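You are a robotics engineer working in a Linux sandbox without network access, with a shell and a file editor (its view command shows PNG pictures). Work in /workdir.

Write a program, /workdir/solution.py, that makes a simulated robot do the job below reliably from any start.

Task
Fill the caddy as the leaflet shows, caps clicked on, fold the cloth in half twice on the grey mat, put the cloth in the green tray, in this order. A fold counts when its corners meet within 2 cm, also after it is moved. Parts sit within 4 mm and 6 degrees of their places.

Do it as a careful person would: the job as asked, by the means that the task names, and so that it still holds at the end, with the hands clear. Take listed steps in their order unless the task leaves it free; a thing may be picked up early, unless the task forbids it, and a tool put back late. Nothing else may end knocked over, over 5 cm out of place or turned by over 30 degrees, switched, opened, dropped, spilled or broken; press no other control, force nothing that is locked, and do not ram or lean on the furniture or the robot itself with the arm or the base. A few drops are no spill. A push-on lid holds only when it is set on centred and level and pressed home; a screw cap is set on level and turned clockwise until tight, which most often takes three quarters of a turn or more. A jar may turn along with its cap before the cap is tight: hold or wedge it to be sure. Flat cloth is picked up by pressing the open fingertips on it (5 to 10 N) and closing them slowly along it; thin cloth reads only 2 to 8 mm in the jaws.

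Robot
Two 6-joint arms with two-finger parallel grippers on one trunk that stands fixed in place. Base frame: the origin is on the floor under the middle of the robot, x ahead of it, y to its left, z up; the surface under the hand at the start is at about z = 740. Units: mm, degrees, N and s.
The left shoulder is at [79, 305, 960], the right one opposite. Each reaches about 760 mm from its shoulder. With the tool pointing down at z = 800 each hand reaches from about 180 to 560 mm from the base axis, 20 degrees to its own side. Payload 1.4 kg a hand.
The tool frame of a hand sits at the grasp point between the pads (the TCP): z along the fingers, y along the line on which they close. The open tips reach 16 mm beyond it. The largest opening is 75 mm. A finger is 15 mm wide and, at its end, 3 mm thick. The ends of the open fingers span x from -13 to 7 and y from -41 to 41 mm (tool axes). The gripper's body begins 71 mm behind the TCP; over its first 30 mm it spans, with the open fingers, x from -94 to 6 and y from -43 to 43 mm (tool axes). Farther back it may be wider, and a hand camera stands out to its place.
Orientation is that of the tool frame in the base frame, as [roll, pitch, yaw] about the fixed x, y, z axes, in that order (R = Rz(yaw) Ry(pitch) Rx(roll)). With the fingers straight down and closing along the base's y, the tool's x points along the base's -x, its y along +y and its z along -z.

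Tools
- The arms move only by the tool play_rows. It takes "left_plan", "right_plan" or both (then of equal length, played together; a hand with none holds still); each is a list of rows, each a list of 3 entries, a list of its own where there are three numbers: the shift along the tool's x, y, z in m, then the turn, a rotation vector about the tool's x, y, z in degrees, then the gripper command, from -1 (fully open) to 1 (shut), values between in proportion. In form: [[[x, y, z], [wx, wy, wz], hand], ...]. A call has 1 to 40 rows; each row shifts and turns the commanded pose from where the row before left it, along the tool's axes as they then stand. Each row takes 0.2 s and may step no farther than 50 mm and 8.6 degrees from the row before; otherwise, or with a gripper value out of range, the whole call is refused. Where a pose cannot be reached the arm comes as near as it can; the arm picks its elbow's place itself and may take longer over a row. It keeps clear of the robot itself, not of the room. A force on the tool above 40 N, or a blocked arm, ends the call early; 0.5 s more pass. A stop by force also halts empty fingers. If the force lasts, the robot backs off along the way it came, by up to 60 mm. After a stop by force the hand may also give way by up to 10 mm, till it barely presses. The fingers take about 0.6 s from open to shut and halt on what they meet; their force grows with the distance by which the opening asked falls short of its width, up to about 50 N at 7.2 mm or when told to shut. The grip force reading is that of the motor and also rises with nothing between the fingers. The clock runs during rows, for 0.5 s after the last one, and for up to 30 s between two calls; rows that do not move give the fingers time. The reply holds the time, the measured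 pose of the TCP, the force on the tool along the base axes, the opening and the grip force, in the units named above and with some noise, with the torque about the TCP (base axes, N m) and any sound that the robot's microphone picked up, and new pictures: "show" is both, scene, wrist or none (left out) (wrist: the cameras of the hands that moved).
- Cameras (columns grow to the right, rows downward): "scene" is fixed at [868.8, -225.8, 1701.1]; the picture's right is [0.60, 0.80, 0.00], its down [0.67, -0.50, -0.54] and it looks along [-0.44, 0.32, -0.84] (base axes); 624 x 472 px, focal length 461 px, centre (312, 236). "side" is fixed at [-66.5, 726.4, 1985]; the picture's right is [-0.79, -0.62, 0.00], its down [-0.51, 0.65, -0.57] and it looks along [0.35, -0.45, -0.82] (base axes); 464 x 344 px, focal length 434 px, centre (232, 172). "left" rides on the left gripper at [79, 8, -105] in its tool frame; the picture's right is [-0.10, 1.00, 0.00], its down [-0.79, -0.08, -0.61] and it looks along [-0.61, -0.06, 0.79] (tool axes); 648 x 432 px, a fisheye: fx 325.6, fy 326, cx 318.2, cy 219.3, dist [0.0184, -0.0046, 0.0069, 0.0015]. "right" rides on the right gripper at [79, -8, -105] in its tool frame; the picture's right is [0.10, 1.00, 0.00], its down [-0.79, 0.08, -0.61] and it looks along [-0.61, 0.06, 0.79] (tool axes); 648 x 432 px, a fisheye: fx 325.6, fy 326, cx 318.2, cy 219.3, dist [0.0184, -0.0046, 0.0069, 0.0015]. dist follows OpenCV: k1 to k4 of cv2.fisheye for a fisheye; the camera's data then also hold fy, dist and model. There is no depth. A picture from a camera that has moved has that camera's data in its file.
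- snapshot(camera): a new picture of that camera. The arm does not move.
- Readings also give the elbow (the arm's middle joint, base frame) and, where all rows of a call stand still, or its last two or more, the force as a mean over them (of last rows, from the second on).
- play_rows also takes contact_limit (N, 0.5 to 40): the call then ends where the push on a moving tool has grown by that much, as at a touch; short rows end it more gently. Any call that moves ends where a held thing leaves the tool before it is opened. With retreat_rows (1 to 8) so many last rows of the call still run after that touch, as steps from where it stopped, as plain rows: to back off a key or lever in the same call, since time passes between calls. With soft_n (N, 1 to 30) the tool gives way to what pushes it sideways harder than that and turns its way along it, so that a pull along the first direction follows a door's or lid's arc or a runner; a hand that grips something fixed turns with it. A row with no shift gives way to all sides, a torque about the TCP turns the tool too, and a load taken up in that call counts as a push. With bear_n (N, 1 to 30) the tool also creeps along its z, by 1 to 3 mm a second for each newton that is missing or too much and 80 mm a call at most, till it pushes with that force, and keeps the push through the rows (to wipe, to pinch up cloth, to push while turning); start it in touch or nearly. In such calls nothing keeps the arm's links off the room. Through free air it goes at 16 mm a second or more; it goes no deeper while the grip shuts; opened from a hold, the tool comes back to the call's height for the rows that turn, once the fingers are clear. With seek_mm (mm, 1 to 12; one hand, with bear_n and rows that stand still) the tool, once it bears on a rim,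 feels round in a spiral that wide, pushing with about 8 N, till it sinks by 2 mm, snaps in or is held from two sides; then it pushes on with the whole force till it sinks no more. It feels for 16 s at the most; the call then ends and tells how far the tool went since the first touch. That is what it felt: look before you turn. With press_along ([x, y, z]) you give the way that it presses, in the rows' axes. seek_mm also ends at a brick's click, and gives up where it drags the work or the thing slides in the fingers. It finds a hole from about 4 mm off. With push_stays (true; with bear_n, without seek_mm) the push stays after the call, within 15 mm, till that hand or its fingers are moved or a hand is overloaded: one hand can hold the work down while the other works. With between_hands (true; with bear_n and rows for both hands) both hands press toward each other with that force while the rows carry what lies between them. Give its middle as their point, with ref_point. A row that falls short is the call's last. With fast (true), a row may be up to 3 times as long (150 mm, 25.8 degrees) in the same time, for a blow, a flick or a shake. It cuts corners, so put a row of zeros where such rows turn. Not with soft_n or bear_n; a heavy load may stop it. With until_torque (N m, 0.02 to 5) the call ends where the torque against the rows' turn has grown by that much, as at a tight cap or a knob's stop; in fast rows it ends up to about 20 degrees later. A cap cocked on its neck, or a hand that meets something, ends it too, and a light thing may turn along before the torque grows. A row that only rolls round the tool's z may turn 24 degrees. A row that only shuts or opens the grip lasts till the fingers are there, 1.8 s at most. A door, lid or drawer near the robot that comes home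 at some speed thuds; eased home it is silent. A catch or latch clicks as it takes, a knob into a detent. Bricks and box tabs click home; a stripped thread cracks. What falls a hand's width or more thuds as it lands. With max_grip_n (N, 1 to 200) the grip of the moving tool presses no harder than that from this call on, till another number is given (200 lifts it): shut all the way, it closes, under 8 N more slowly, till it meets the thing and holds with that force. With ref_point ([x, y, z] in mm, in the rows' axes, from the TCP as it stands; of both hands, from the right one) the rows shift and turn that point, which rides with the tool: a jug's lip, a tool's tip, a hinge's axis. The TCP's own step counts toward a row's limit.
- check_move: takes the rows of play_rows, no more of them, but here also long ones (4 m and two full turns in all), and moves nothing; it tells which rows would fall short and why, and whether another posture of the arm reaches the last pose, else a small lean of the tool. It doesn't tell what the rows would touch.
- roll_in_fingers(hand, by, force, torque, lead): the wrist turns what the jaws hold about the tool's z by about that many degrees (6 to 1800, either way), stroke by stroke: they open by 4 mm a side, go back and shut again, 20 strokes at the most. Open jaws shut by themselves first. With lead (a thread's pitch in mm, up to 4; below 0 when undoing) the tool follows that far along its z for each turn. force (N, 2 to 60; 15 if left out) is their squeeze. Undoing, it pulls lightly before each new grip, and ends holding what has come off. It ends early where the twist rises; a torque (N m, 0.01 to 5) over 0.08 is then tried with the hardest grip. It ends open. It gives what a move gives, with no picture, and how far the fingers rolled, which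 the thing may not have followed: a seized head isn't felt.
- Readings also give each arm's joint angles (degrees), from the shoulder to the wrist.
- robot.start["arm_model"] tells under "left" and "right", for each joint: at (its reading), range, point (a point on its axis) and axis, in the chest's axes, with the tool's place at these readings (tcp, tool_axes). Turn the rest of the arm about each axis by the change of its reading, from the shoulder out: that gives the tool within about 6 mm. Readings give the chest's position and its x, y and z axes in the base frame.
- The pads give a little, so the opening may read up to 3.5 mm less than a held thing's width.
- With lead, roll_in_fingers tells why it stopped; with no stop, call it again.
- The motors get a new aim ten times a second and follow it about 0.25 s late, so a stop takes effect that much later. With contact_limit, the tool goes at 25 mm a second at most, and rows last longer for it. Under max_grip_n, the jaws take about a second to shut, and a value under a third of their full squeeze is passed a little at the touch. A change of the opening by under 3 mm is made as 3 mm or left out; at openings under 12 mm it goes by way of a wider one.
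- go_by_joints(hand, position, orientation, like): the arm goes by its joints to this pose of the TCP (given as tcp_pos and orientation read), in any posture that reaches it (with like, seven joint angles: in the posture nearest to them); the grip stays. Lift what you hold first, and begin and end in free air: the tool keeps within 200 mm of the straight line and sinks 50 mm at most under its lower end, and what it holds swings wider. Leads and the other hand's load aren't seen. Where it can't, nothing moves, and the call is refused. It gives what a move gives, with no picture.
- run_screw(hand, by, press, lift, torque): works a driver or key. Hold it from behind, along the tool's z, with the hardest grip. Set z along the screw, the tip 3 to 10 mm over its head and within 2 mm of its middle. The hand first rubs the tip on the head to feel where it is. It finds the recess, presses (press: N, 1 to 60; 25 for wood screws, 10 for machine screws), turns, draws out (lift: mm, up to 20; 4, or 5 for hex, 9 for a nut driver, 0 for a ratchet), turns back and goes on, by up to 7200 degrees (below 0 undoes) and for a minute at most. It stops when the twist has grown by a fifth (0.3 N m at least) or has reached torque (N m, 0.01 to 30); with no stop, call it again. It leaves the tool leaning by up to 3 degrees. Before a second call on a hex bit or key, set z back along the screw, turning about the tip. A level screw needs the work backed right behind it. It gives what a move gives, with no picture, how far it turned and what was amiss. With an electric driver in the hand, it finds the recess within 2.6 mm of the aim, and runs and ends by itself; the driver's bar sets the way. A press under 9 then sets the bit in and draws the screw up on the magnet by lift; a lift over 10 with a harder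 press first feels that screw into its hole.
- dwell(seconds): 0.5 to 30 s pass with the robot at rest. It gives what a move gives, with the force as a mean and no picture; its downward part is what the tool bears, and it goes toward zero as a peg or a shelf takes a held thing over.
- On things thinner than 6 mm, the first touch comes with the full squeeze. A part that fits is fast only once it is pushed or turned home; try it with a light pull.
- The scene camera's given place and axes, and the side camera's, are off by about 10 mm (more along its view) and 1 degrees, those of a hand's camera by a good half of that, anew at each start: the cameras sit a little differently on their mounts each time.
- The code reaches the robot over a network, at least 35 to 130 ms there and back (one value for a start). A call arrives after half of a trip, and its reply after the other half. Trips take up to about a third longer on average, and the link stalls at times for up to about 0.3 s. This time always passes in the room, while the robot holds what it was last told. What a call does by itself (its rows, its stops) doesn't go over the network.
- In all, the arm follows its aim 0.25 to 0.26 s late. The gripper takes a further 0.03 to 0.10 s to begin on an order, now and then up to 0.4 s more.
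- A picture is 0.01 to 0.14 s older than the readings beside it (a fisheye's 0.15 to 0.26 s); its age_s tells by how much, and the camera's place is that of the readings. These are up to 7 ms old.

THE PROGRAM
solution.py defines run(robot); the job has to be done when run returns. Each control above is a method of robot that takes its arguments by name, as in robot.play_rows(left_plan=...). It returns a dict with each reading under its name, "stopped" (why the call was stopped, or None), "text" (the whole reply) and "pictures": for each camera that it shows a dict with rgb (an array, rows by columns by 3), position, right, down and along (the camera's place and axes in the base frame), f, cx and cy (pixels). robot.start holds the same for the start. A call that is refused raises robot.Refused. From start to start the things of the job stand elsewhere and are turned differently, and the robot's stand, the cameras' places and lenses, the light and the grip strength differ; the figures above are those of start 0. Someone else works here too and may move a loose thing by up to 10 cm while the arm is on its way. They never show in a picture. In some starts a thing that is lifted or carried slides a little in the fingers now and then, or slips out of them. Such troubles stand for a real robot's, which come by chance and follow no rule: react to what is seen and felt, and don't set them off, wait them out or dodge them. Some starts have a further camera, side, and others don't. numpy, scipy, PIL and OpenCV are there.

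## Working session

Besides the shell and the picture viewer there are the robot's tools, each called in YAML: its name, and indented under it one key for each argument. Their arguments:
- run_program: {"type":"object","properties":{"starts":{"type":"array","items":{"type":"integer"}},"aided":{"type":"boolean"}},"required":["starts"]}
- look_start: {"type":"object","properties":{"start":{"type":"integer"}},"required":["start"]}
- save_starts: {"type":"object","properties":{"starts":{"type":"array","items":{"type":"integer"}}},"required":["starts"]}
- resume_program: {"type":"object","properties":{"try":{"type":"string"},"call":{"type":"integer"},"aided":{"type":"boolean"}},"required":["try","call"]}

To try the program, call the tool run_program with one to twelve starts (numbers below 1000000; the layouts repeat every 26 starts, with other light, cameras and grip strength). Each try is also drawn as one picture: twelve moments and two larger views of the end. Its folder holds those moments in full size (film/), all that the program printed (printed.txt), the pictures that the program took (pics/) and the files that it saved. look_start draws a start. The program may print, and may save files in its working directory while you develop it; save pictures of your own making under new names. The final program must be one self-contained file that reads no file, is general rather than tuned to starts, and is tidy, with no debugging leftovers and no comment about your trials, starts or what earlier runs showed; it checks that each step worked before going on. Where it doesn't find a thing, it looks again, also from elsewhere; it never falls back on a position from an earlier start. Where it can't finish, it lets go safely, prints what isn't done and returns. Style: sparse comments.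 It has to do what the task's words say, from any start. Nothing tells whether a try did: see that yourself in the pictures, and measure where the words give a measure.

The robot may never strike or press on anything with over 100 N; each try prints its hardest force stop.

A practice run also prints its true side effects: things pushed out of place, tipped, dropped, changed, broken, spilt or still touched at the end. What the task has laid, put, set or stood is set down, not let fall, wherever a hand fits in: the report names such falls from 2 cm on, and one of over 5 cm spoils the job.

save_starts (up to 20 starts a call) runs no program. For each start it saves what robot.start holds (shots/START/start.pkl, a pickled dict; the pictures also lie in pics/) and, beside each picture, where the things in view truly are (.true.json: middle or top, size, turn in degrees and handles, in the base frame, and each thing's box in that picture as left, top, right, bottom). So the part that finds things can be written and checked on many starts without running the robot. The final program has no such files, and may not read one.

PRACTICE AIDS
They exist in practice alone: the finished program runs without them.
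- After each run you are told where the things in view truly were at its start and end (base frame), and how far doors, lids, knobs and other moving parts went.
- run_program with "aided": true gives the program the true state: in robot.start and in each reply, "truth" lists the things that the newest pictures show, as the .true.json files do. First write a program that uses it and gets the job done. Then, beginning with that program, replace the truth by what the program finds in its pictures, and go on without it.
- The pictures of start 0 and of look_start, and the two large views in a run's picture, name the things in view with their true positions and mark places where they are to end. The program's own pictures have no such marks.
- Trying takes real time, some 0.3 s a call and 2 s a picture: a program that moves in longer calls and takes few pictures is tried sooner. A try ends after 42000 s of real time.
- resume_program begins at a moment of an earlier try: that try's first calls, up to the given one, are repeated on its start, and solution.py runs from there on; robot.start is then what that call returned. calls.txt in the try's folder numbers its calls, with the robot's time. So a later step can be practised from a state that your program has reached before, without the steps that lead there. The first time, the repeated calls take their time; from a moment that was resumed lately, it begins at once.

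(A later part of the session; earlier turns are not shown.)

```bash
cd /workdir && cat src/n_run.py
```

```text
class Job(Folder):
    def survey(self):
        self.calibrate()
        self.furnish()

    def clear_off(self):
        for arm in self.arms:
            with suppress(Stuck):
                self.park(arm)
        self.park(self.left)

    def give_up(self):
        """Sets down whatever the hands hold, and takes them away."""
        self.rescue()
        arms = [arm for arm in self.arms if not arm.held and HELD < arm.opening < 9]
        with suppress(Stuck):
            if arms:
                self.carry({arm: [arm.tool().shifted((MAT + 35 - self.tip(arm)[2]) * UP)] for arm in arms})
        for arm in arms:
            with suppress(Stuck):
                self.grip(arm, 40)
                self.rise(arm)
        with suppress(Stuck):
            self.clear_off()


def run(robot):
    job = Job(robot)
    steps = {'finding the things': job.survey, 'filling the caddy': job.fill, 'the first fold': job.fold_once,
             'the second fold': job.fold_again, 'putting the cloth into the tray': job.stow}
    for k, step in enumerate(steps.values()):
        try:
            step()
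            job.clear_off()
        except Stuck as trouble:
            job.give_up()
            print(f'Stopped, as {trouble}. Not done: ' + ', '.join(list(steps)[k:]))
            return
    print('Done')
```

```bash
cd /workdir && cat t62.py; python3 t62.py 'runs/149_start*' | cut -c1-220; python3 t62.py 'runs/148_start*' | cut -c1-220
```

```text
from off import *
import re
rows=[]
for d in sorted(glob.glob(sys.argv[1])):
    run=d.split('/')[1];txt=open(d+'/out.txt',errors='ignore').read()
    m=re.findall(r'laid\d+\s+(\d+)',txt)
    if len(m)<2 or not glob.glob(d+'/ck_*fold-once*'): continue
    b=bench(run,'fold-once');n0=int(m[1]);arm=b.peeler;tr={};s='%-7s'%run.replace('_start','/')
    across=unit(b.ends[b.right]-b.ends[b.left]);out=unit(across+np.cross(UP,across));F=np.array([out,np.cross(UP,out),UP])
    for n,name,kw,r in load(d+'/log.pkl'):
        for t in r.get('truth') or []: tr[t['name']]=t
        if n0<=n<=n0+6 and n!=n0+3:
            mm=tr['grey mat']['top'];C=(b.mat*flat(mm[0],mm[1],MAT).inv()).carry(np.array(tr['cloth']['own_corners'],float));C=np.roll(C,-b.c0,0)
            arm.read(r);T=arm.tool();f=T.carry(TIP+np.array([[0,1,0],[0,-1,0]])*arm.opening/2);f=f[np.argmin(f@out)];o=level(C[2])
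            a,c=F@(f-o),F@(C[3]-o)
            if n==n0: s+=' op%.1f v%3.0f'%(arm.opening,c[1]-a[1])
            s+=' |%3.0f,%2.0f'%(c[0]-a[0],c[2])+(' f%3.0f,%2.0f'%(a[0],a[2]) if n in(n0,n0+5) else '')
    rows.append((c[2],s))
for _,s in sorted(rows): print(s)
149/13  op2.7 v  1 | -3,25 f-40,11 | 27,13 | 10, 6 | 10, 4 | 11, 4 f-15, 4 | 14, 6
149/20  op2.9 v -9 | -0,18 f-46, 9 |  2, 6 |-29, 7 |-29, 8 |-29, 8 f-10, 3 |-28, 7
149/2   op2.6 v  2 | -5,25 f-44,11 | 18,12 | -5, 8 | -6, 4 | -6, 4 f-12, 4 | -0, 8
149/24  op2.4 v-12 |  0,26 f-45,10 | 28, 8 | -1, 7 | -0, 3 | -0, 3 f-11, 4 | -2, 8
149/4   op2.3 v  2 | -1,14 f-43, 8 | 11, 8 |-19, 8 |-21, 8 |-20, 8 f-10, 3 |-18, 8
149/15  op3.3 v  1 | -0, 9 f-44,10 | -1,19 | -2,10 | -3, 4 | -2, 2 f-11, 5 | -4,15
149/18  op2.6 v -1 | -1,10 f-46,12 | 12,20 |  5,12 |  7, 3 |  8, 3 f-10, 7 |  6,17
149/1   op3.1 v -9 |  1, 9 f-41,11 |  1, 9 | -2, 8 | -3, 5 | -2, 4 f-11, 5 |  5,18
149/23  op4.3 v -5 | -0,11 f-47,11 |  1,18 |-16,20 |-13,17 |-13,17 f-13, 2 |-14,19
149/0   op5.0 v -5 |  2,11 f-43,11 |  1, 8 |  0, 9 |  1, 6 |  1, 6 f-14, 5 |  2,21
149/22  op2.7 v  4 |  0,10 f-54,11 |  1,21 |-23,23 |-24,24 |-24,24 f-10, 2 |-23,24
148/13  op3.1 v  2 | -2,23 f-33,11 | 38,14 | 14, 7 | 13, 6 | 15, 5 f-12, 4 | 18, 6
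148/22  op2.7 v  0 |  0,12 f-34,11 | 13, 9 | -9, 8 |-10, 8 | -8, 9 f-10, 2 | -6, 8
148/15  op2.9 v -3 | -2,15 f-37, 9 | 26,11 |  3, 8 |  4, 3 |  5, 3 f-10, 6 |  7,10
148/5   op2.3 v -3 |  2,17 f-39,12 | 14,10 |-12,10 |-10,10 |-10,10 f-13, 3 | -9,10
148/2   op2.6 v -2 |  0,12 f-34,10 | 17,12 | -5,12 | -6, 6 | -6, 6 f-11, 4 | -6,11
148/23  op2.2 v -1 |  0,20 f-36,11 | 15,23 |  9, 9 | 10, 3 |  9, 3 f-14, 3 | 10,11
148/0   op2.3 v -1 | -1,15 f-38, 9 | 21, 8 | -4, 7 | -5, 5 | -5, 4 f-12, 3 | -6,16
148/18  op2.6 v  2 | -1,10 f-41,11 | -3,15 | -3, 8 | -4, 4 | -3, 3 f-10, 5 | -8,18
148/4   op3.2 v  3 | -0, 7 f-36, 8 |  4,17 |  2, 5 |  2, 3 |  3, 3 f-12, 4 | -3,18
```

```bash
cd /workdir && ./uv.sh 148 stack gripped freed STOW | cut -c1-230; echo; ./uv.sh 149 stack gripped freed STOW | cut -c1-230; echo;  ./uv.sh 147 stack gripped freed STOW | cut -c1-230
```

```text
0: d(0,8,11,14) F1 0,-8|-9,4 stack -1,4,5|1,-6,7|-6,4,7 S12/12 gripped -5,1,3|-4,1,1|-9,1,10 S14/9 freed -15,5,4|-4,-1,7|-23,6,5 S23/23 STOW -14,6,4|-3,0,8|-23,6,6 S24/23
1: d(0,8,11,14) Traceback (most recent call last):
2: F1 -9,-10|-9,2 stack -9,-2,7|-5,-5,7|-18,-3,10 S21/19 gripped -11,0,3|-4,0,2|-16,1,14 S21/16 STUCK a pose was out of reach
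4: F1 -5,-7|-5,6 stack -4,1,7|1,1,9|-10,4,18 S21/11 gripped -3,0,3|4,-1,1|-21,-1,20 S31/24 freed 0,1,3|6,0,2|-18,3,21 S31/24 STOW 0,1,3|7,1,2|-18,1,21 S31/24
5: d(0,8,11,14) F1 -7,-11|-9,-3 stack -3,6,3|-3,-7,3|-6,6,8 S14/13 gripped -6,1,3|-5,1,2|-7,1,6 S9/7 freed -4,3,2|-2,-2,2|-11,8,4 S15/14 STOW -5,4,2|-3,-3,2|-13,8,5 S16/15
13: F1 -7,-10|-8,2 stack 2,8,3|-4,2,2|3,-4,5 S12/12 gripped 3,0,6|-3,0,1|3,0,7 S8/6 freed 5,-1,9|2,-1,2|6,3,10 S12/6 STOW 5,-1,9|2,-1,2|6,3,10 S12/6
15: F1 0,-14|-7,-1 stack 7,11,1|6,-6,7|-6,0,9 S19/18 gripped 11,-1,10|8,-1,0|-4,1,25 S28/14 STUCK a pose was out of reach
18: F1 -7,-9|-9,4 stack 3,-10,4|2,1,4|-10,-7,15 S19/14 gripped 0,0,15|1,-1,1|-27,7,32 S42/29 freed 1,-6,17|1,-6,6|-27,8,19 S34/31 STOW 2,-2,13|3,-1,5|-25,7,21 S34/29
20: STUCK the cloth is out of reach
22: F1 -5,-9|-9,4 stack -6,8,5|-1,-1,5|-5,6,9 S12/11 gripped -5,1,2|-1,0,1|-4,0,4 S6/5 STUCK a pose was out of reach
23: F1 4,-9|-4,7 stack 23,-16,0|-7,13,4|-4,-1,10 S41/41 gripped 19,4,18|-6,6,3|-6,0,17 S30/26 freed 16,-5,16|-7,10,13|2,-5,26 S28/28 STUCK a pose was out of reach
24: d(0,8,11,14)

0: deep(42,48,50),doubtTrue F1 -3,0|-7,8 stack 8,-6,8|4,6,7|-11,-16,19 S29/26 gripped 13,-5,1|11,-4,4|-12,-8,6 S26/26 stack 13,0,8|14,0,6|1,-11,20 S23/17 gripped 16,-1,17|16,0,5|-10,-3,20 S30/26 stack 26,-26,7|18,-8,1|12,-33,24 S4
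1: deep(42,48,50),doubtTrue F1 8,-2|-6,3 stack 6,23,5|-5,8,1|-8,2,15 S26/24 gripped 5,2,3|1,1,1|1,-1,31 S31/6 freed 187,-64,-43|175,-65,-49|182,-85,-23 S203/201 STOW 173,-63,-17|146,-52,-14|175,-84,10 S194/194
2: deep(42,48,50),doubtTrue F1 -5,-9|-7,9 stack 4,4,3|-5,2,2|0,-1,5 S9/9 gripped 4,1,4|-5,1,1|-1,-1,4 S9/8 freed 4,2,13|-4,1,6|0,-1,12 S14/8 STOW 4,2,13|-4,1,6|0,-1,12 S14/8
4: deep(42,48,50),doubtTrue F1 -3,-8|-3,6 stack 6,3,3|1,8,1|-3,3,6 S9/8 gripped 1,0,10|0,0,1|-8,1,15 S17/9 freed 6,1,12|2,-1,6|-6,7,9 S13/13 STOW 11,-6,6|10,-7,5|4,-1,6 S14/13
5: deep(42,48,50),doubtTrue STUCK a pose was out of reach
13: deep(42,48,50),doubtTrue F1 -7,-10|-10,1 stack -1,-6,3|-8,-1,2|-3,-3,5 S8/8 gripped -4,-1,1|-8,-1,1|-2,-1,2 S8/8 freed -1,-4,3|-1,-1,2|0,-3,8 S8/4 STOW -1,-4,3|-1,-1,2|0,-3,8 S8/4
15: deep(42,48,50),doubtTrue F1 1,-13|-7,1 stack 1,10,4|-1,0,4|-4,5,13 S14/10 gripped 0,0,2|-1,1,1|-5,1,5 S7/5 freed 1,1,9|1,-1,7|-3,1,16 S16/4 STOW 2,1,7|1,-1,6|-2,1,15 S15/4
18: deep(42,48,50),doubtTrue F1 -8,-11|-10,2 stack 9,9,2|-5,2,2|-6,2,16 S22/17 gripped 6,0,5|-17,1,16|-5,1,17 S25/23 freed 11,-1,7|-8,0,14|4,16,15 S22/20 STOW 15,13,2|2,-2,4|6,21,7 S24/24
20: deep(42,48,50),doubtTrue F1 1,-7|-47,31 stack -1,16,4|-8,-8,5|-22,1,15 S28/25 gripped 1,11,22|-5,11,7|-29,-11,34 S46/36 stack 1,1,7|-6,-8,20|-25,-11,27 S39/29 gripped -2,1,23|-1,-1,8|-30,-23,29 S47/37 stack -8,-18,23|-7,-33,1|
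22: deep(42,48,50),doubtTrue F1 -3,-10|-5,5 stack 11,-1,3|1,6,1|-8,6,22 S27/20 gripped 6,-2,10|-1,-1,1|-25,-1,30 S39/32 freed 7,4,9|2,2,7|-16,7,28 S33/23 STOW 9,8,6|6,0,4|-6,6,20 S22/16
23: deep(42,48,50),doubtTrue F1 13,-7|2,19 stack -1,1,9|-9,21,12|-5,-12,21 S34/33 gripped -1,-1,6|-12,16,14|1,-1,5 S25/21 freed 54,25,7|2,23,6|51,17,20 S60/60 STOW 53,22,2|2,18,2|49,16,19 S57/57
24: deep(42,48,50),doubtTrue F1 -5,-7|-7,5 stack -1,1,3|-1,1,2|-3,3,5 S6/4 gripped -2,1,2|-2,1,2|-6,1,5 S8/6 freed 0,1,12|0,0,11|-3,4,11 S12/5 STOW 4,2,7|3,-1,6|4,8,6 S10/9

1: truth1 F1 1,-13|-0,4 stack 20,17,0|-4,8,1|4,8,4 S26/26 gripped 24,7,17|-1,1,0|0,1,19 S31/26 freed 269,-74,20|241,-90,5|249,-75,16 S280/280 STOW 262,-8,12|235,-33,4|247,-11,23 S263/262
3: truth1 F1 -6,-11|-9,2 stack -2,-1,8|-1,-4,8|-4,0,12 S13/5 gripped -1,1,3|-1,1,1|-4,1,5 S6/4 freed 0,-8,4|0,-8,2|-1,-5,7 S9/8 STOW 1,-7,0|2,-6,-2|0,-7,3 S8/7
6: truth1 STUCK the red cap is not in its place
8: truth1 F1 -7,-7|-5,5 stack -7,-1,7|-4,1,7|-6,0,11 S12/7 gripped -6,0,3|-1,0,1|-7,0,4 S8/7 freed -2,1,9|1,1,9|-1,1,11 S11/3 STOW -1,1,7|2,1,6|0,4,8 S9/4
9: truth1 STUCK the green cap is not in its place
10: truth1 F1 -6,-9|-8,2 stack -2,6,7|-1,-4,8|-4,3,11 S12/10 gripped 1,0,2|1,1,1|-4,1,4 S5/5 freed 2,-1,10|2,-2,8|-1,1,12 S12/4 STOW 4,1,7|4,-1,6|1,1,9 S9/4
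11: truth1 F1 -6,-8|-10,1 stack 1,11,5|-4,-3,4|-1,9,10 S14/14 gripped -2,-1,2|-2,-1,1|-5,1,8 S9/5 freed -2,-4,10|0,1,9|-4,9,12 S15/13 STOW 2,9,13|-1,-1,8|-2,15,16 S22/16
12: truth1 F1 -3,-8|-12,9 stack 1,1,5|1,-2,4|-5,5,10 S12/9 gripped 2,1,2|1,1,1|-4,1,4 S6/6 freed 5,2,5|4,1,3|3,4,6 S8/5 STOW 3,-6,4|4,-6,2|1,-5,6 S8/7
13: truth1 F1 -5,-8|-9,1 stack 6,1,3|-5,1,2|3,4,7 S11/11 gripped 8,1,4|-6,0,2|1,3,8 S14/14 freed 256,-23,-6|244,-30,-9|247,-17,-9 S257/257 STOW 259,-24,-6|244,-30,-9|253,-10,-9 S260/260
14: truth1 F1 -7,-10|-7,5 stack 9,2,2|-1,4,2|1,2,5 S11/11 gripped 10,0,13|-1,1,2|-4,1,7 S16/14 freed 10,6,25|1,4,9|-4,8,9 S28/15 STOW 10,-1,16|2,1,2|2,5,13 S19/10
15: truth1 STUCK the black marker is not in its place
16: truth1 STUCK the blue cap is not in its place
```

```bash
cd /workdir && python3 layouts.py | cut -c1-150 | head -30; cat reach.sh; cat t34.py | head -50
```

```text
0 484,45 | 598,318,62 | 590,507,161 | 312,299 | 473,379,96 | 448,322,25 | 458,271,-10 | 359,366,-173 | 445,37 | 589,-276
1 584,-255 | 689,77,-174 | 657,225,-103 | 375,-120 | 454,25,161 | 392,-14,-91 | 631,-65,-139 | 362,231,118 | 613,-254 | 654,-588
2 484,-5 | 621,293,115 | 516,470,110 | 448,219 | 411,278,159 | 315,304,10 | 389,217,65 | 287,60,-91 | 471,-35 | 602,-321
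3 484,-5 | 557,248,-171 | 669,444,115 | 512,400 | 531,483,92 | 363,272,-70 | 464,522,-166 | 273,469,80 | 473,-29 | 680,-327
4 484,45 | 601,348,131 | 580,525,60 | 388,284 | 320,331,-85 | 431,357,-128 | 476,251,85 | 487,554,136 | 511,55 | 662,-274
5 434,-105 | 531,163,-99 | 517,336,-20 | 419,202 | 343,101,99 | 231,158,-84 | 426,338,-93 | 353,176,-27 | 416,-91 | 625,-400
6 434,-5 | 545,317,88 | 494,482,7 | 415,212 | 208,421,-66 | 341,232,-174 | 415,297,-3 | 333,305,-129 | 410,6 | 505,-336
7 484,-55 | 600,240,-34 | 492,425,103 | 419,254 | 304,213,-160 | 267,444,-97 | 596,382,16 | 416,181,-50 | 500,-75 | 533,-362
8 484,45 | 509,365,-87 | 637,502,-116 | 415,343 | 613,318,94 | 420,271,-88 | 431,579,-26 | 342,284,-119 | 509,49 | 582,-289
9 484,-5 | 582,322,65 | 562,470,-5 | 333,272 | 276,460,119 | 436,239,45 | 266,327,-142 | 263,205,-49 | 459,-14 | 659,-333
10 484,-5 | 579,254,-179 | 529,449,-17 | 423,208 | 666,360,-51 | 280,279,-36 | 370,283,-145 | 334,205,-9 | 518,-1 | 676,-319
11 484,-5 | 539,300,-90 | 629,298,-92 | 408,210 | 654,428,-149 | 272,336,53 | 321,265,180 | 325,205,-41 | 458,2 | 663,-322
12 534,95 | 571,362,-6 | 563,501,-7 | 325,233 | 327,352,163 | 429,307,-158 | 325,452,-124 | 723,469,-174 | 534,95 | 695,-223
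13 484,45 | 539,350,-90 | 590,506,178 | 324,269 | 297,352,-135 | 408,255,131 | 680,458,-103 | 641,355,-53 | 471,13 | 588,-255
14 484,-55 | 522,297,-86 | 652,215,-85 | 535,440 | 367,246,-37 | 290,194,41 | 377,160,153 | 428,218,-153 | 520,-78 | 715,-398
15 484,-55 | 584,212,44 | 639,396,-171 | 513,364 | 440,250,77 | 390,174,-156 | 291,245,103 | 272,350,65 | 450,-87 | 641,-386
16 434,-105 | 461,209,-90 | 592,278,123 | 276,198 | 455,365,0 | 239,141,23 | 629,163,-41 | 311,132,-89 | 464,-108 | 643,-401
17 484,-55 | 545,237,-96 | 605,419,142 | 338,228 | 270,293,165 | 417,198,142 | 645,216,117 | 354,155,98 | 521,-68 | 549,-382
18 584,-5 | 691,256,2 | 718,420,51 | 516,222 | 392,222,-145 | 440,222,-79 | 358,466,-42 | 533,302,-52 | 584,-5 | 759,-339
19 484,-5 | 594,340,20 | 714,474,-168 | 455,248 | 329,261,-118 | 257,318,-71 | 521,462,68 | 276,413,-89 | 507,-25 | 647,-322
20 434,-55 | 478,255,-85 | 468,405,8 | 364,215 | 289,151,169 | 383,150,16 | 564,329,-90 | 579,263,-129 | 396,-65 | 592,-380
21 484,-55 | 605,261,-141 | 635,418,-29 | 365,224 | 474,282,130 | 299,168,-164 | 459,169,7 | 377,165,116 | 524,-80 | 708,-372
22 534,-105 | 589,200,-90 | 595,369,-155 | 480,180 | 350,95,29 | 322,309,0 | 674,239,13 | 475,123,-176 | 582,-85 | 609,-443
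23 484,-105 | 540,184,-91 | 633,368,-149 | 518,320 | 306,106,169 | 408,153,133 | 688,108,177 | 425,99,-174 | 439,-120 | 595,-416
24 434,-105 | 494,211,-103 | 544,371,-23 | 612,156 | 314,115,28 | 235,128,-21 | 294,151,-113 | 276,432,-65 | 481,-129 | 644,-424
25 484,-55 | 531,236,-93 | 633,394,-176 | 641,237 | 423,211,-44 | 662,304,117 | 472,390,93 | 269,402,58 | 486,-24 | 612,-365
{'name': 'grey mat', 'top': [484.0, -55.0, 742.0], 'size': [380.0, 380.0], 'yaw': -90.0} {'name': 'tray', 'top': [612.0, -365.0, 744.0], 'size': [197.
rm -f tmp/o_range*; for r in "range(0,13)" "range(13,26)"; do python3 t34.py "{}" "$r" > "tmp/o_$r.txt" 2>&1 & done; wait; cat tmp/o_range* | sed -E 's/  */ /g; s/\. / /g; s/\.]/]/g; s/tilt//g; s/ gap [0-9]* \|//g; s/site//; s/once//; s/\[-?0 -?0\]//g; s/\(-?[0-9]+\)//g; s/ ov[0-9]\b//g; s/  +/ /g' > tmp/reach.txt; grep -c stow tmp/reach.txt; grep -E "STUCK|Error|^(1|18) " tmp/reach.txt | cut -c1-220
# offline reach test of the cloth stages over layouts (perfect perception, no contact)
import sys, re, numpy as np, off, camlib
src = open('solution.py').read(); G = {'__name__': 'x'}; exec(src, G); globals().update({k: v for k, v in G.items() if k[0] != '_'})
import os; os.makedirs('tmp/mock', exist_ok=True); os.chdir('tmp/mock')
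if len(sys.argv) > 1: G['_K'].update(eval(sys.argv[1]))
class Fake(Folder):
    worst = 0; tight = 99
    def play(s, orders, grips=None, **o):
        for a, O in orders.items():
            if not np.isfinite(O).all(): raise Stuck('nan')
            s.worst = max(s.worst, np.degrees(np.arccos(-a.tool(np.array(O)).R[:, 2, 2])).max() if a.tool(O[-1]).p[2] < 800 else 0)
            a.order = np.array(O[-1]); a.q = a.order - STICTION * a.lead
            if grips is not None: a.grip = grips[-1]; a.opening = max(4, (1 - a.grip) * 37.5)
        s.tight = min(s.tight, gap(s.left.solids(), s.right.balls(s.right.q, s.right.opening)))
    def look(s, a):
        import types; return types.SimpleNamespace(pose=a.tool() * a.mount)
    def tell(s, *a): pass
    def shot(s, *a): pass
    def fingers(s, *a): pass
    def find(s, t): pass
    def straddle(s, *a): Folder.straddle(s, *a); return True
    def posture(s, arm, spot, way, *a, **k): s.last = (arm.side, spot.round(), round(bearing(way)), a[0]); return Folder.posture(s, arm, spot, way, *a, **k)
    def corners(s): return np.full((4, 3), 999.)
    def near_corners(s): return dict(zip(s.arms, [s.on_mat(max(-160, 285 - s.mat.p[0]), y) for y in (154, -154)] if hasattr(s, 'flipped') else s.Q))
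    def left_behind(s, *a): return False
    def watch(s, a, p, o=200 * UP):
        v = Folder.watch(s, a, p, o); print(" ov%.0f" % norm(((a.tool() * a.mount).p - p - o)[:2]), end=""); return v
G["blueness"] = lambda *a: 1; G["top_corner"] = lambda v, c, o: c - 20 * o; G["_K"]["slides"] = 1; G['cloth_corner'] = lambda v, c, *a: c; G['log'] = lambda *a: print('   ', *a, end='') if 'drape' in a[0] or 'site' in a[0] or 'tray' in a[0] else None
for S in eval(sys.argv[2]) if len(sys.argv) > 2 else range(26):
    b = Fake.__new__(Fake); b.__dict__.update(undump('/workdir/tmp/cal/3.pkl')); T = camlib.truth(S)
    for a in b.arms: a.q = PARK[a.side].copy(); a.order = a.q.copy()
    b.mat = flat(*T['grey mat']['top'][:2], MAT); b.tray = Thing('tray', TRAY, 'green'); b.tray.pose = flat(*T['tray']['top'][:2], TABLE, T['tray']['yaw'])
    b.caddy = Thing('caddy', CADDY); b.caddy.pose = flat(*T['marker caddy']['centre'][:2], TABLE, T['marker caddy']['yaw']); b.things = [b.tray, b.caddy]; b.markers = [Thing(i, MARKER, i) for i in INKS]; b.bottle = Thing('b', BOTTLE); b.eraser = Thing('e', ERASER)
    for t in b.markers + [b.bottle, b.eraser]: t.pose = b.seat(t).poses()[0]; b.things.append(t)
    b.fixtures = [box(-2000, 2000, -2000, 2000, 0, TABLE + 22)]; C = np.array(T['cloth']['own_corners'], float); C[:, 2] = MAT; b.Q = np.roll(C, -np.argmax(C[:, 1] - C[:, 0]), 0)
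    print(S, end=' ')
    for name in ('fold_once', 'fold_again', 'stow'):
        b.worst, b.tight = 0, 99
        try: getattr(b, name)(); print(name[-4:], 'tilt %.0f gap %.0f' % (b.worst, b.tight), end=' | '); b.park(b.left); b.park(b.right)
        except Stuck as e:
            import traceback; print(name, 'STUCK', e, [f.name for f in traceback.extract_tb(e.__traceback__)][-3:], b.last, end=''); break
    print()
```

```bash
cd /workdir && for s in 1 18 22 23 0 20; do echo == $s; grep -E "site|pinch|insets|inset |laid|c30|c21|c23|blue|drape" runs/149_start$s/out.txt | cut -c1-130; done
```

```text
== 1
   site [-20.   7.] right
     pinch left tilt 29 z -2.1 -0.7 -> -1.1 inner slid 1.6 opening 4.2
     pinch right tilt 2 z -1.8 -0.2 -> -0.5 inner slid -0.1 opening 2.6
     pinch left tilt 36 z -2.8 -1.3 -> -0.8 inner slid 0.9 opening 2.5
   insets [25. 22.] [32. -9.] span 277
laid0        103 c3  -43, 183,  1|  -27, -27,  3|  -32,   4, 19| 278 308 top 25 2.5 1.7 
    c21 [ 2. -1.] outmost [ 1. -0.] top [-6. -2.] [-7. -0.]
    c21 [217. 216.] outmost [222. 211.] top [218. 210.] [-0.  7.]
    c21 [217. 216.] outmost [219. 216.] top [215. 215.] [-0.  7.]
     pinch right tilt 23 z -2.5 2.4 -> 1.0 inner slid 1.1 opening 3.1
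   blue 0.00 21
   inset -30 30
laid11       147 c3  -27,-104,  9|  -31,  32, 33|    2,   8,  1|  -39,  12,  8| SPREAD 55 xy 44 top 34 41.0 3.1 
    c23 [ 2. -1.] outmost [15. 10.] top [  1. -11.] [-7. -2.]
    c23 [ 2. -1.] outmost [15. 16.] top [ 4. -3.] [-7.  4.]
     pinch right tilt 26 z -1.2 -1.4 -> -1.2 inner slid -32.7 opening 4.3
   blue 0.01 21
   drape skew -32 tilt 42
    c23 [ 174. -111.] outmost [ 173. -110.] top [ 162. -109.] [ 161. -118.]
== 18
   site [-20.   7.] left
     pinch left tilt 2 z -0.6 0.2 -> 0.1 inner slid 2.4 opening 1.9
     pinch right tilt 2 z -1.6 -0.5 -> -0.4 inner slid 1.9 opening 2.6
   insets [ 21. -22.] [27. 22.] span 276
laid3        182 c3  -18, 160,  1|  -23, -20, 10|  -30,  16,  5| 272 307 top 19 1.5 2.6 
    c21 [-0. -1.] outmost [5. 5.] top [-4.  0.] [-8. -6.]
    c30 [ 2. -3.] outmost [ 1. -0.] top [-12.  -3.] [-13.  -3.]
     pinch left tilt 15 z -1.2 1.6 -> 1.2 inner slid 0.9 opening 2.6
   blue 0.00 21
   inset -30 31
laid37       212 c3  -67,-115, 10|  -36,  47, 31|   -5,   8, 10|  -34,  32,  9| SPREAD 67 xy 59 top 32 2.6 74.7 
    c23 [-0. -1.] outmost [10.  8.] top [-5.  1.] [-6.  2.]
     pinch right tilt 29 z -1.2 -2.6 -> -2.2 inner slid -28.2 opening 4.8
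   blue 0.00 21
   drape skew -9 tilt 39
    c23 [24. 22.] outmost [22. 17.] top [11. 24.] [ 8. 21.]
== 22
   site [-20.  -8.] right
     pinch left tilt 2 z -0.6 0.2 -> 0.4 inner slid 1.3 opening 1.6
     pinch right tilt 2 z -0.8 0.1 -> 0.3 inner slid 2.0 opening 2.3
   insets [ 21. -19.] [29. 17.] span 283
laid0         47 c3  -15, 143,  1|  -20, -18, 14|  -26,  17,  7| 273 307 top 20 1.6 2.3 
    c21 [1. 0.] outmost [ 2. -3.] top [-5. -3.] [-7. -1.]
    c21 [218. 217.] outmost [216. 217.] top [207. 214.] [-1.  7.]
     pinch right tilt 23 z -1.0 1.8 -> 2.2 inner slid 0.9 opening 4.3
   blue 0.90 21
     pinch right tilt 17 z -0.2 3.2 -> 1.4 inner slid 1.4 opening 2.7
   blue 0.00 21
   inset -47 26
laid0         97 c3  -85,-129, 10|  -55,  22, 45|    0,   9, 11|  -43,  34,  9| SPREAD 74 xy 59 top 48 41.7 2.7 
    c23 [1. 0.] outmost [ 3. -2.] top [ -9. -10.] [-35. -13.]
    c23 [1. 0.] outmost [2. 2.] top [-23.   0.] [-26.   1.]
    c23 [1. 0.] outmost [10.  3.] top [-10.   5.] [-13.   7.]
    c23 [1. 0.] outmost [14.  2.] top [-2.  2.] [-8.  6.]
     pinch right tilt 26 z -0.5 -0.7 -> -0.7 inner slid -32.5 opening 2.0
   blue 0.00 21
   drape skew -6 tilt 39
    c23 [8. 4.] outmost [7. 4.] top [-12.   6.] [-16.   7.]
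    c23 [7. 3.] outmost [12.  6.] top [-3.  8.] [-7.  8.]
== 23
   site [-20.  -8.] right
     pinch left tilt 5 z -2.2 0.4 -> 0.4 inner slid 2.4 opening 1.9
     pinch right tilt 2 z 0.8 1.0 -> 0.7 inner slid 2.3 opening 1.9
   insets [ 27. -33.] [31. 18.] span 268
laid0         47 c3  -39, 155,  1|  -27, -27,  8|  -32,  20,  6| 261 308 top 24 1.9 1.9 
    c21 [1. 1.] outmost [-0. -1.] top [-13.  -9.] [-18.   2.]
    c21 [1. 1.] outmost [3. 3.] top [-6.  6.] [-11.  16.]
    c21 [220. 217.] outmost [220. 219.] top [181. 233.] [16. 11.]
    c21 [220. 217.] outmost [224. 214.] top [194. 225.] [16. 11.]
    c21 [220. 217.] outmost [228. 209.] top [204. 222.] [16. 11.]
     pinch right tilt 17 z -0.6 2.1 -> 1.5 inner slid 1.9 opening 3.8
   blue 0.00 21
   inset -32 30
laid0        124 c3  -51,-126, 11|  -26,  40, 21|    5,  25, 12|  -40,  26, 10| SPREAD 52 xy 48 top 56 44.2 4.3 
    c23 [1. 1.] outmost [4. 4.] top [-18.   8.] [-29. -11.]
    c23 [1. 1.] outmost [4. 4.] top [-15.   2.] [-20. -15.]
    c23 [1. 1.] outmost [11.  2.] top [-1.  2.] [ -6. -12.]
     pinch right tilt 25 z -0.2 -0.7 -> -0.2 inner slid -23.8 opening 14.2
   blue 0.28 21
   drape skew -6 tilt 39
    c23 [52. 22.] outmost [53. 21.] top [47. 21.] [50. 17.]
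== 0
   site [ 0. -8.] left
     pinch left tilt 11 z -0.9 1.3 -> 1.2 inner slid 7.2 opening 1.9
     pinch right tilt 2 z 1.2 2.0 -> 1.4 inner slid 3.6 opening 1.9
   insets [ 28. -28.] [25. 26.] span 264
laid0        109 c3  -18, 151,  1|  -27, -25, 30|  -27,  21,  7| 262 306 top 31 1.9 1.9 
    c21 [-1.  0.] outmost [-1. -5.] top [-10.  -6.] [-11.   1.]
    c30 [ 2. -1.] outmost [1. 1.] top [-3.  4.] [-2.  2.]
     pinch left tilt 8 z -0.7 2.5 -> 1.7 inner slid -1.1 opening 5.2
   blue 0.00 21
   inset -30 30
laid13       140 c3  -36,-133, 11|  -43,  22, 33|    8,   5, 11|  -35,  22, 10| SPREAD 58 xy 54 top 45 5.0 75.0 
    c23 [-1.  0.] outmost [13.  0.] top [-7. 15.] [-13.   1.]
    c23 [-1.  0.] outmost [17. -7.] top [-5. -2.] [-11. -16.]
     pinch right tilt 27 z 1.1 0.8 -> 1.8 inner slid -43.3 opening 4.0
   blue 1.00 21
     pinch right tilt 27 z 1.6 0.4 -> 1.3 inner slid -53.8 opening 8.4
   blue 0.56 21
     pinch right tilt 27 z 2.4 1.5 -> 2.3 inner slid -41.2 opening 6.3
   blue 0.05 21
   drape skew -2 tilt 42
== 20
   site [20. -8.] right
     pinch left tilt 6 z -0.3 2.6 -> 2.5 inner slid 3.1 opening 2.6
     pinch right tilt 10 z 0.6 0.6 -> 0.6 inner slid 2.8 opening 0.0
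     pinch right tilt 10 z 1.1 0.9 -> 0.5 inner slid 0.8 opening 0.3
     pinch right tilt 7 z 1.0 0.8 -> 0.7 inner slid 2.6 opening 2.6
   insets [36. -7.] [35. 29.] span 267
laid0        110 c3    3, 138,  1|  -32, -31,  5|  -33,  26,  7| 250 307 top 41 2.6 2.3 
    c21 [2. 0.] outmost [ 26. -13.] top [  8. -23.] [-4. -7.]
    c21 [ 2. -1.] outmost [ 22. -10.] top [-26.  19.] [-3. 10.]
    c21 [2. 0.] outmost [ 18. -24.] top [  9. -17.] [-40. -31.]
    c21 [2. 0.] outmost [ 14. -18.] top [  7. -21.] [-45. -27.]
    c21 [2. 0.] outmost [ 12. -17.] top [-5.  2.] [-50. -21.]
    c21 [218. 215.] outmost [210. 217.] top [190. 188.] [-21.  50.]
    c21 [218. 215.] outmost [211. 217.] top [190. 211.] [-21.  50.]
    c21 [218. 215.] outmost [214. 214.] top [191. 218.] [-19.  51.]
    c21 [218. 215.] outmost [216. 213.] top [192. 221.] [-18.  53.]
    c21 [218. 215.] outmost [218. 202.] top [197. 217.] [-18.  53.]
     pinch right tilt 8 z -1.1 1.3 -> 1.3 inner slid 1.2 opening 2.9
   blue 0.00 21
   inset -30 32
laid0        254 c3  -64,-137, 18|  -30,  34, 16|  -40,  21,  3|  -36,  30, 17| SPREAD 50 xy 47 top 45 44.4 2.9 
    c23 [2. 0.] outmost [20. 13.] top [-39. -11.] [-40. -12.]
    c23 [2. 0.] outmost [21. 13.] top [-33.  -9.] [-34.  -9.]
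    c23 [2. 0.] outmost [23. 14.] top [-21.  -3.] [-24.  -3.]
    c23 [2. 0.] outmost [23. 14.] top [-20.  -3.] [-22.  -3.]
    c23 [2. 0.] outmost [24. 14.] top [-18.  -2.] [-22.  -2.]
     pinch right tilt 27 z 2.2 1.4 -> 0.9 inner slid -24.2 opening 4.9
   blue 0.83 21
   blue 0.90 21
     pinch right tilt 26 z -0.1 -1.5 -> -0.0 inner slid -39.7 opening 4.9
   blue 0.56 21
     pinch right tilt 26 z 2.3 1.3 -> 1.5 inner slid -41.2 opening 5.2
   blue 0.00 21
   drape skew 6 tilt 39
```

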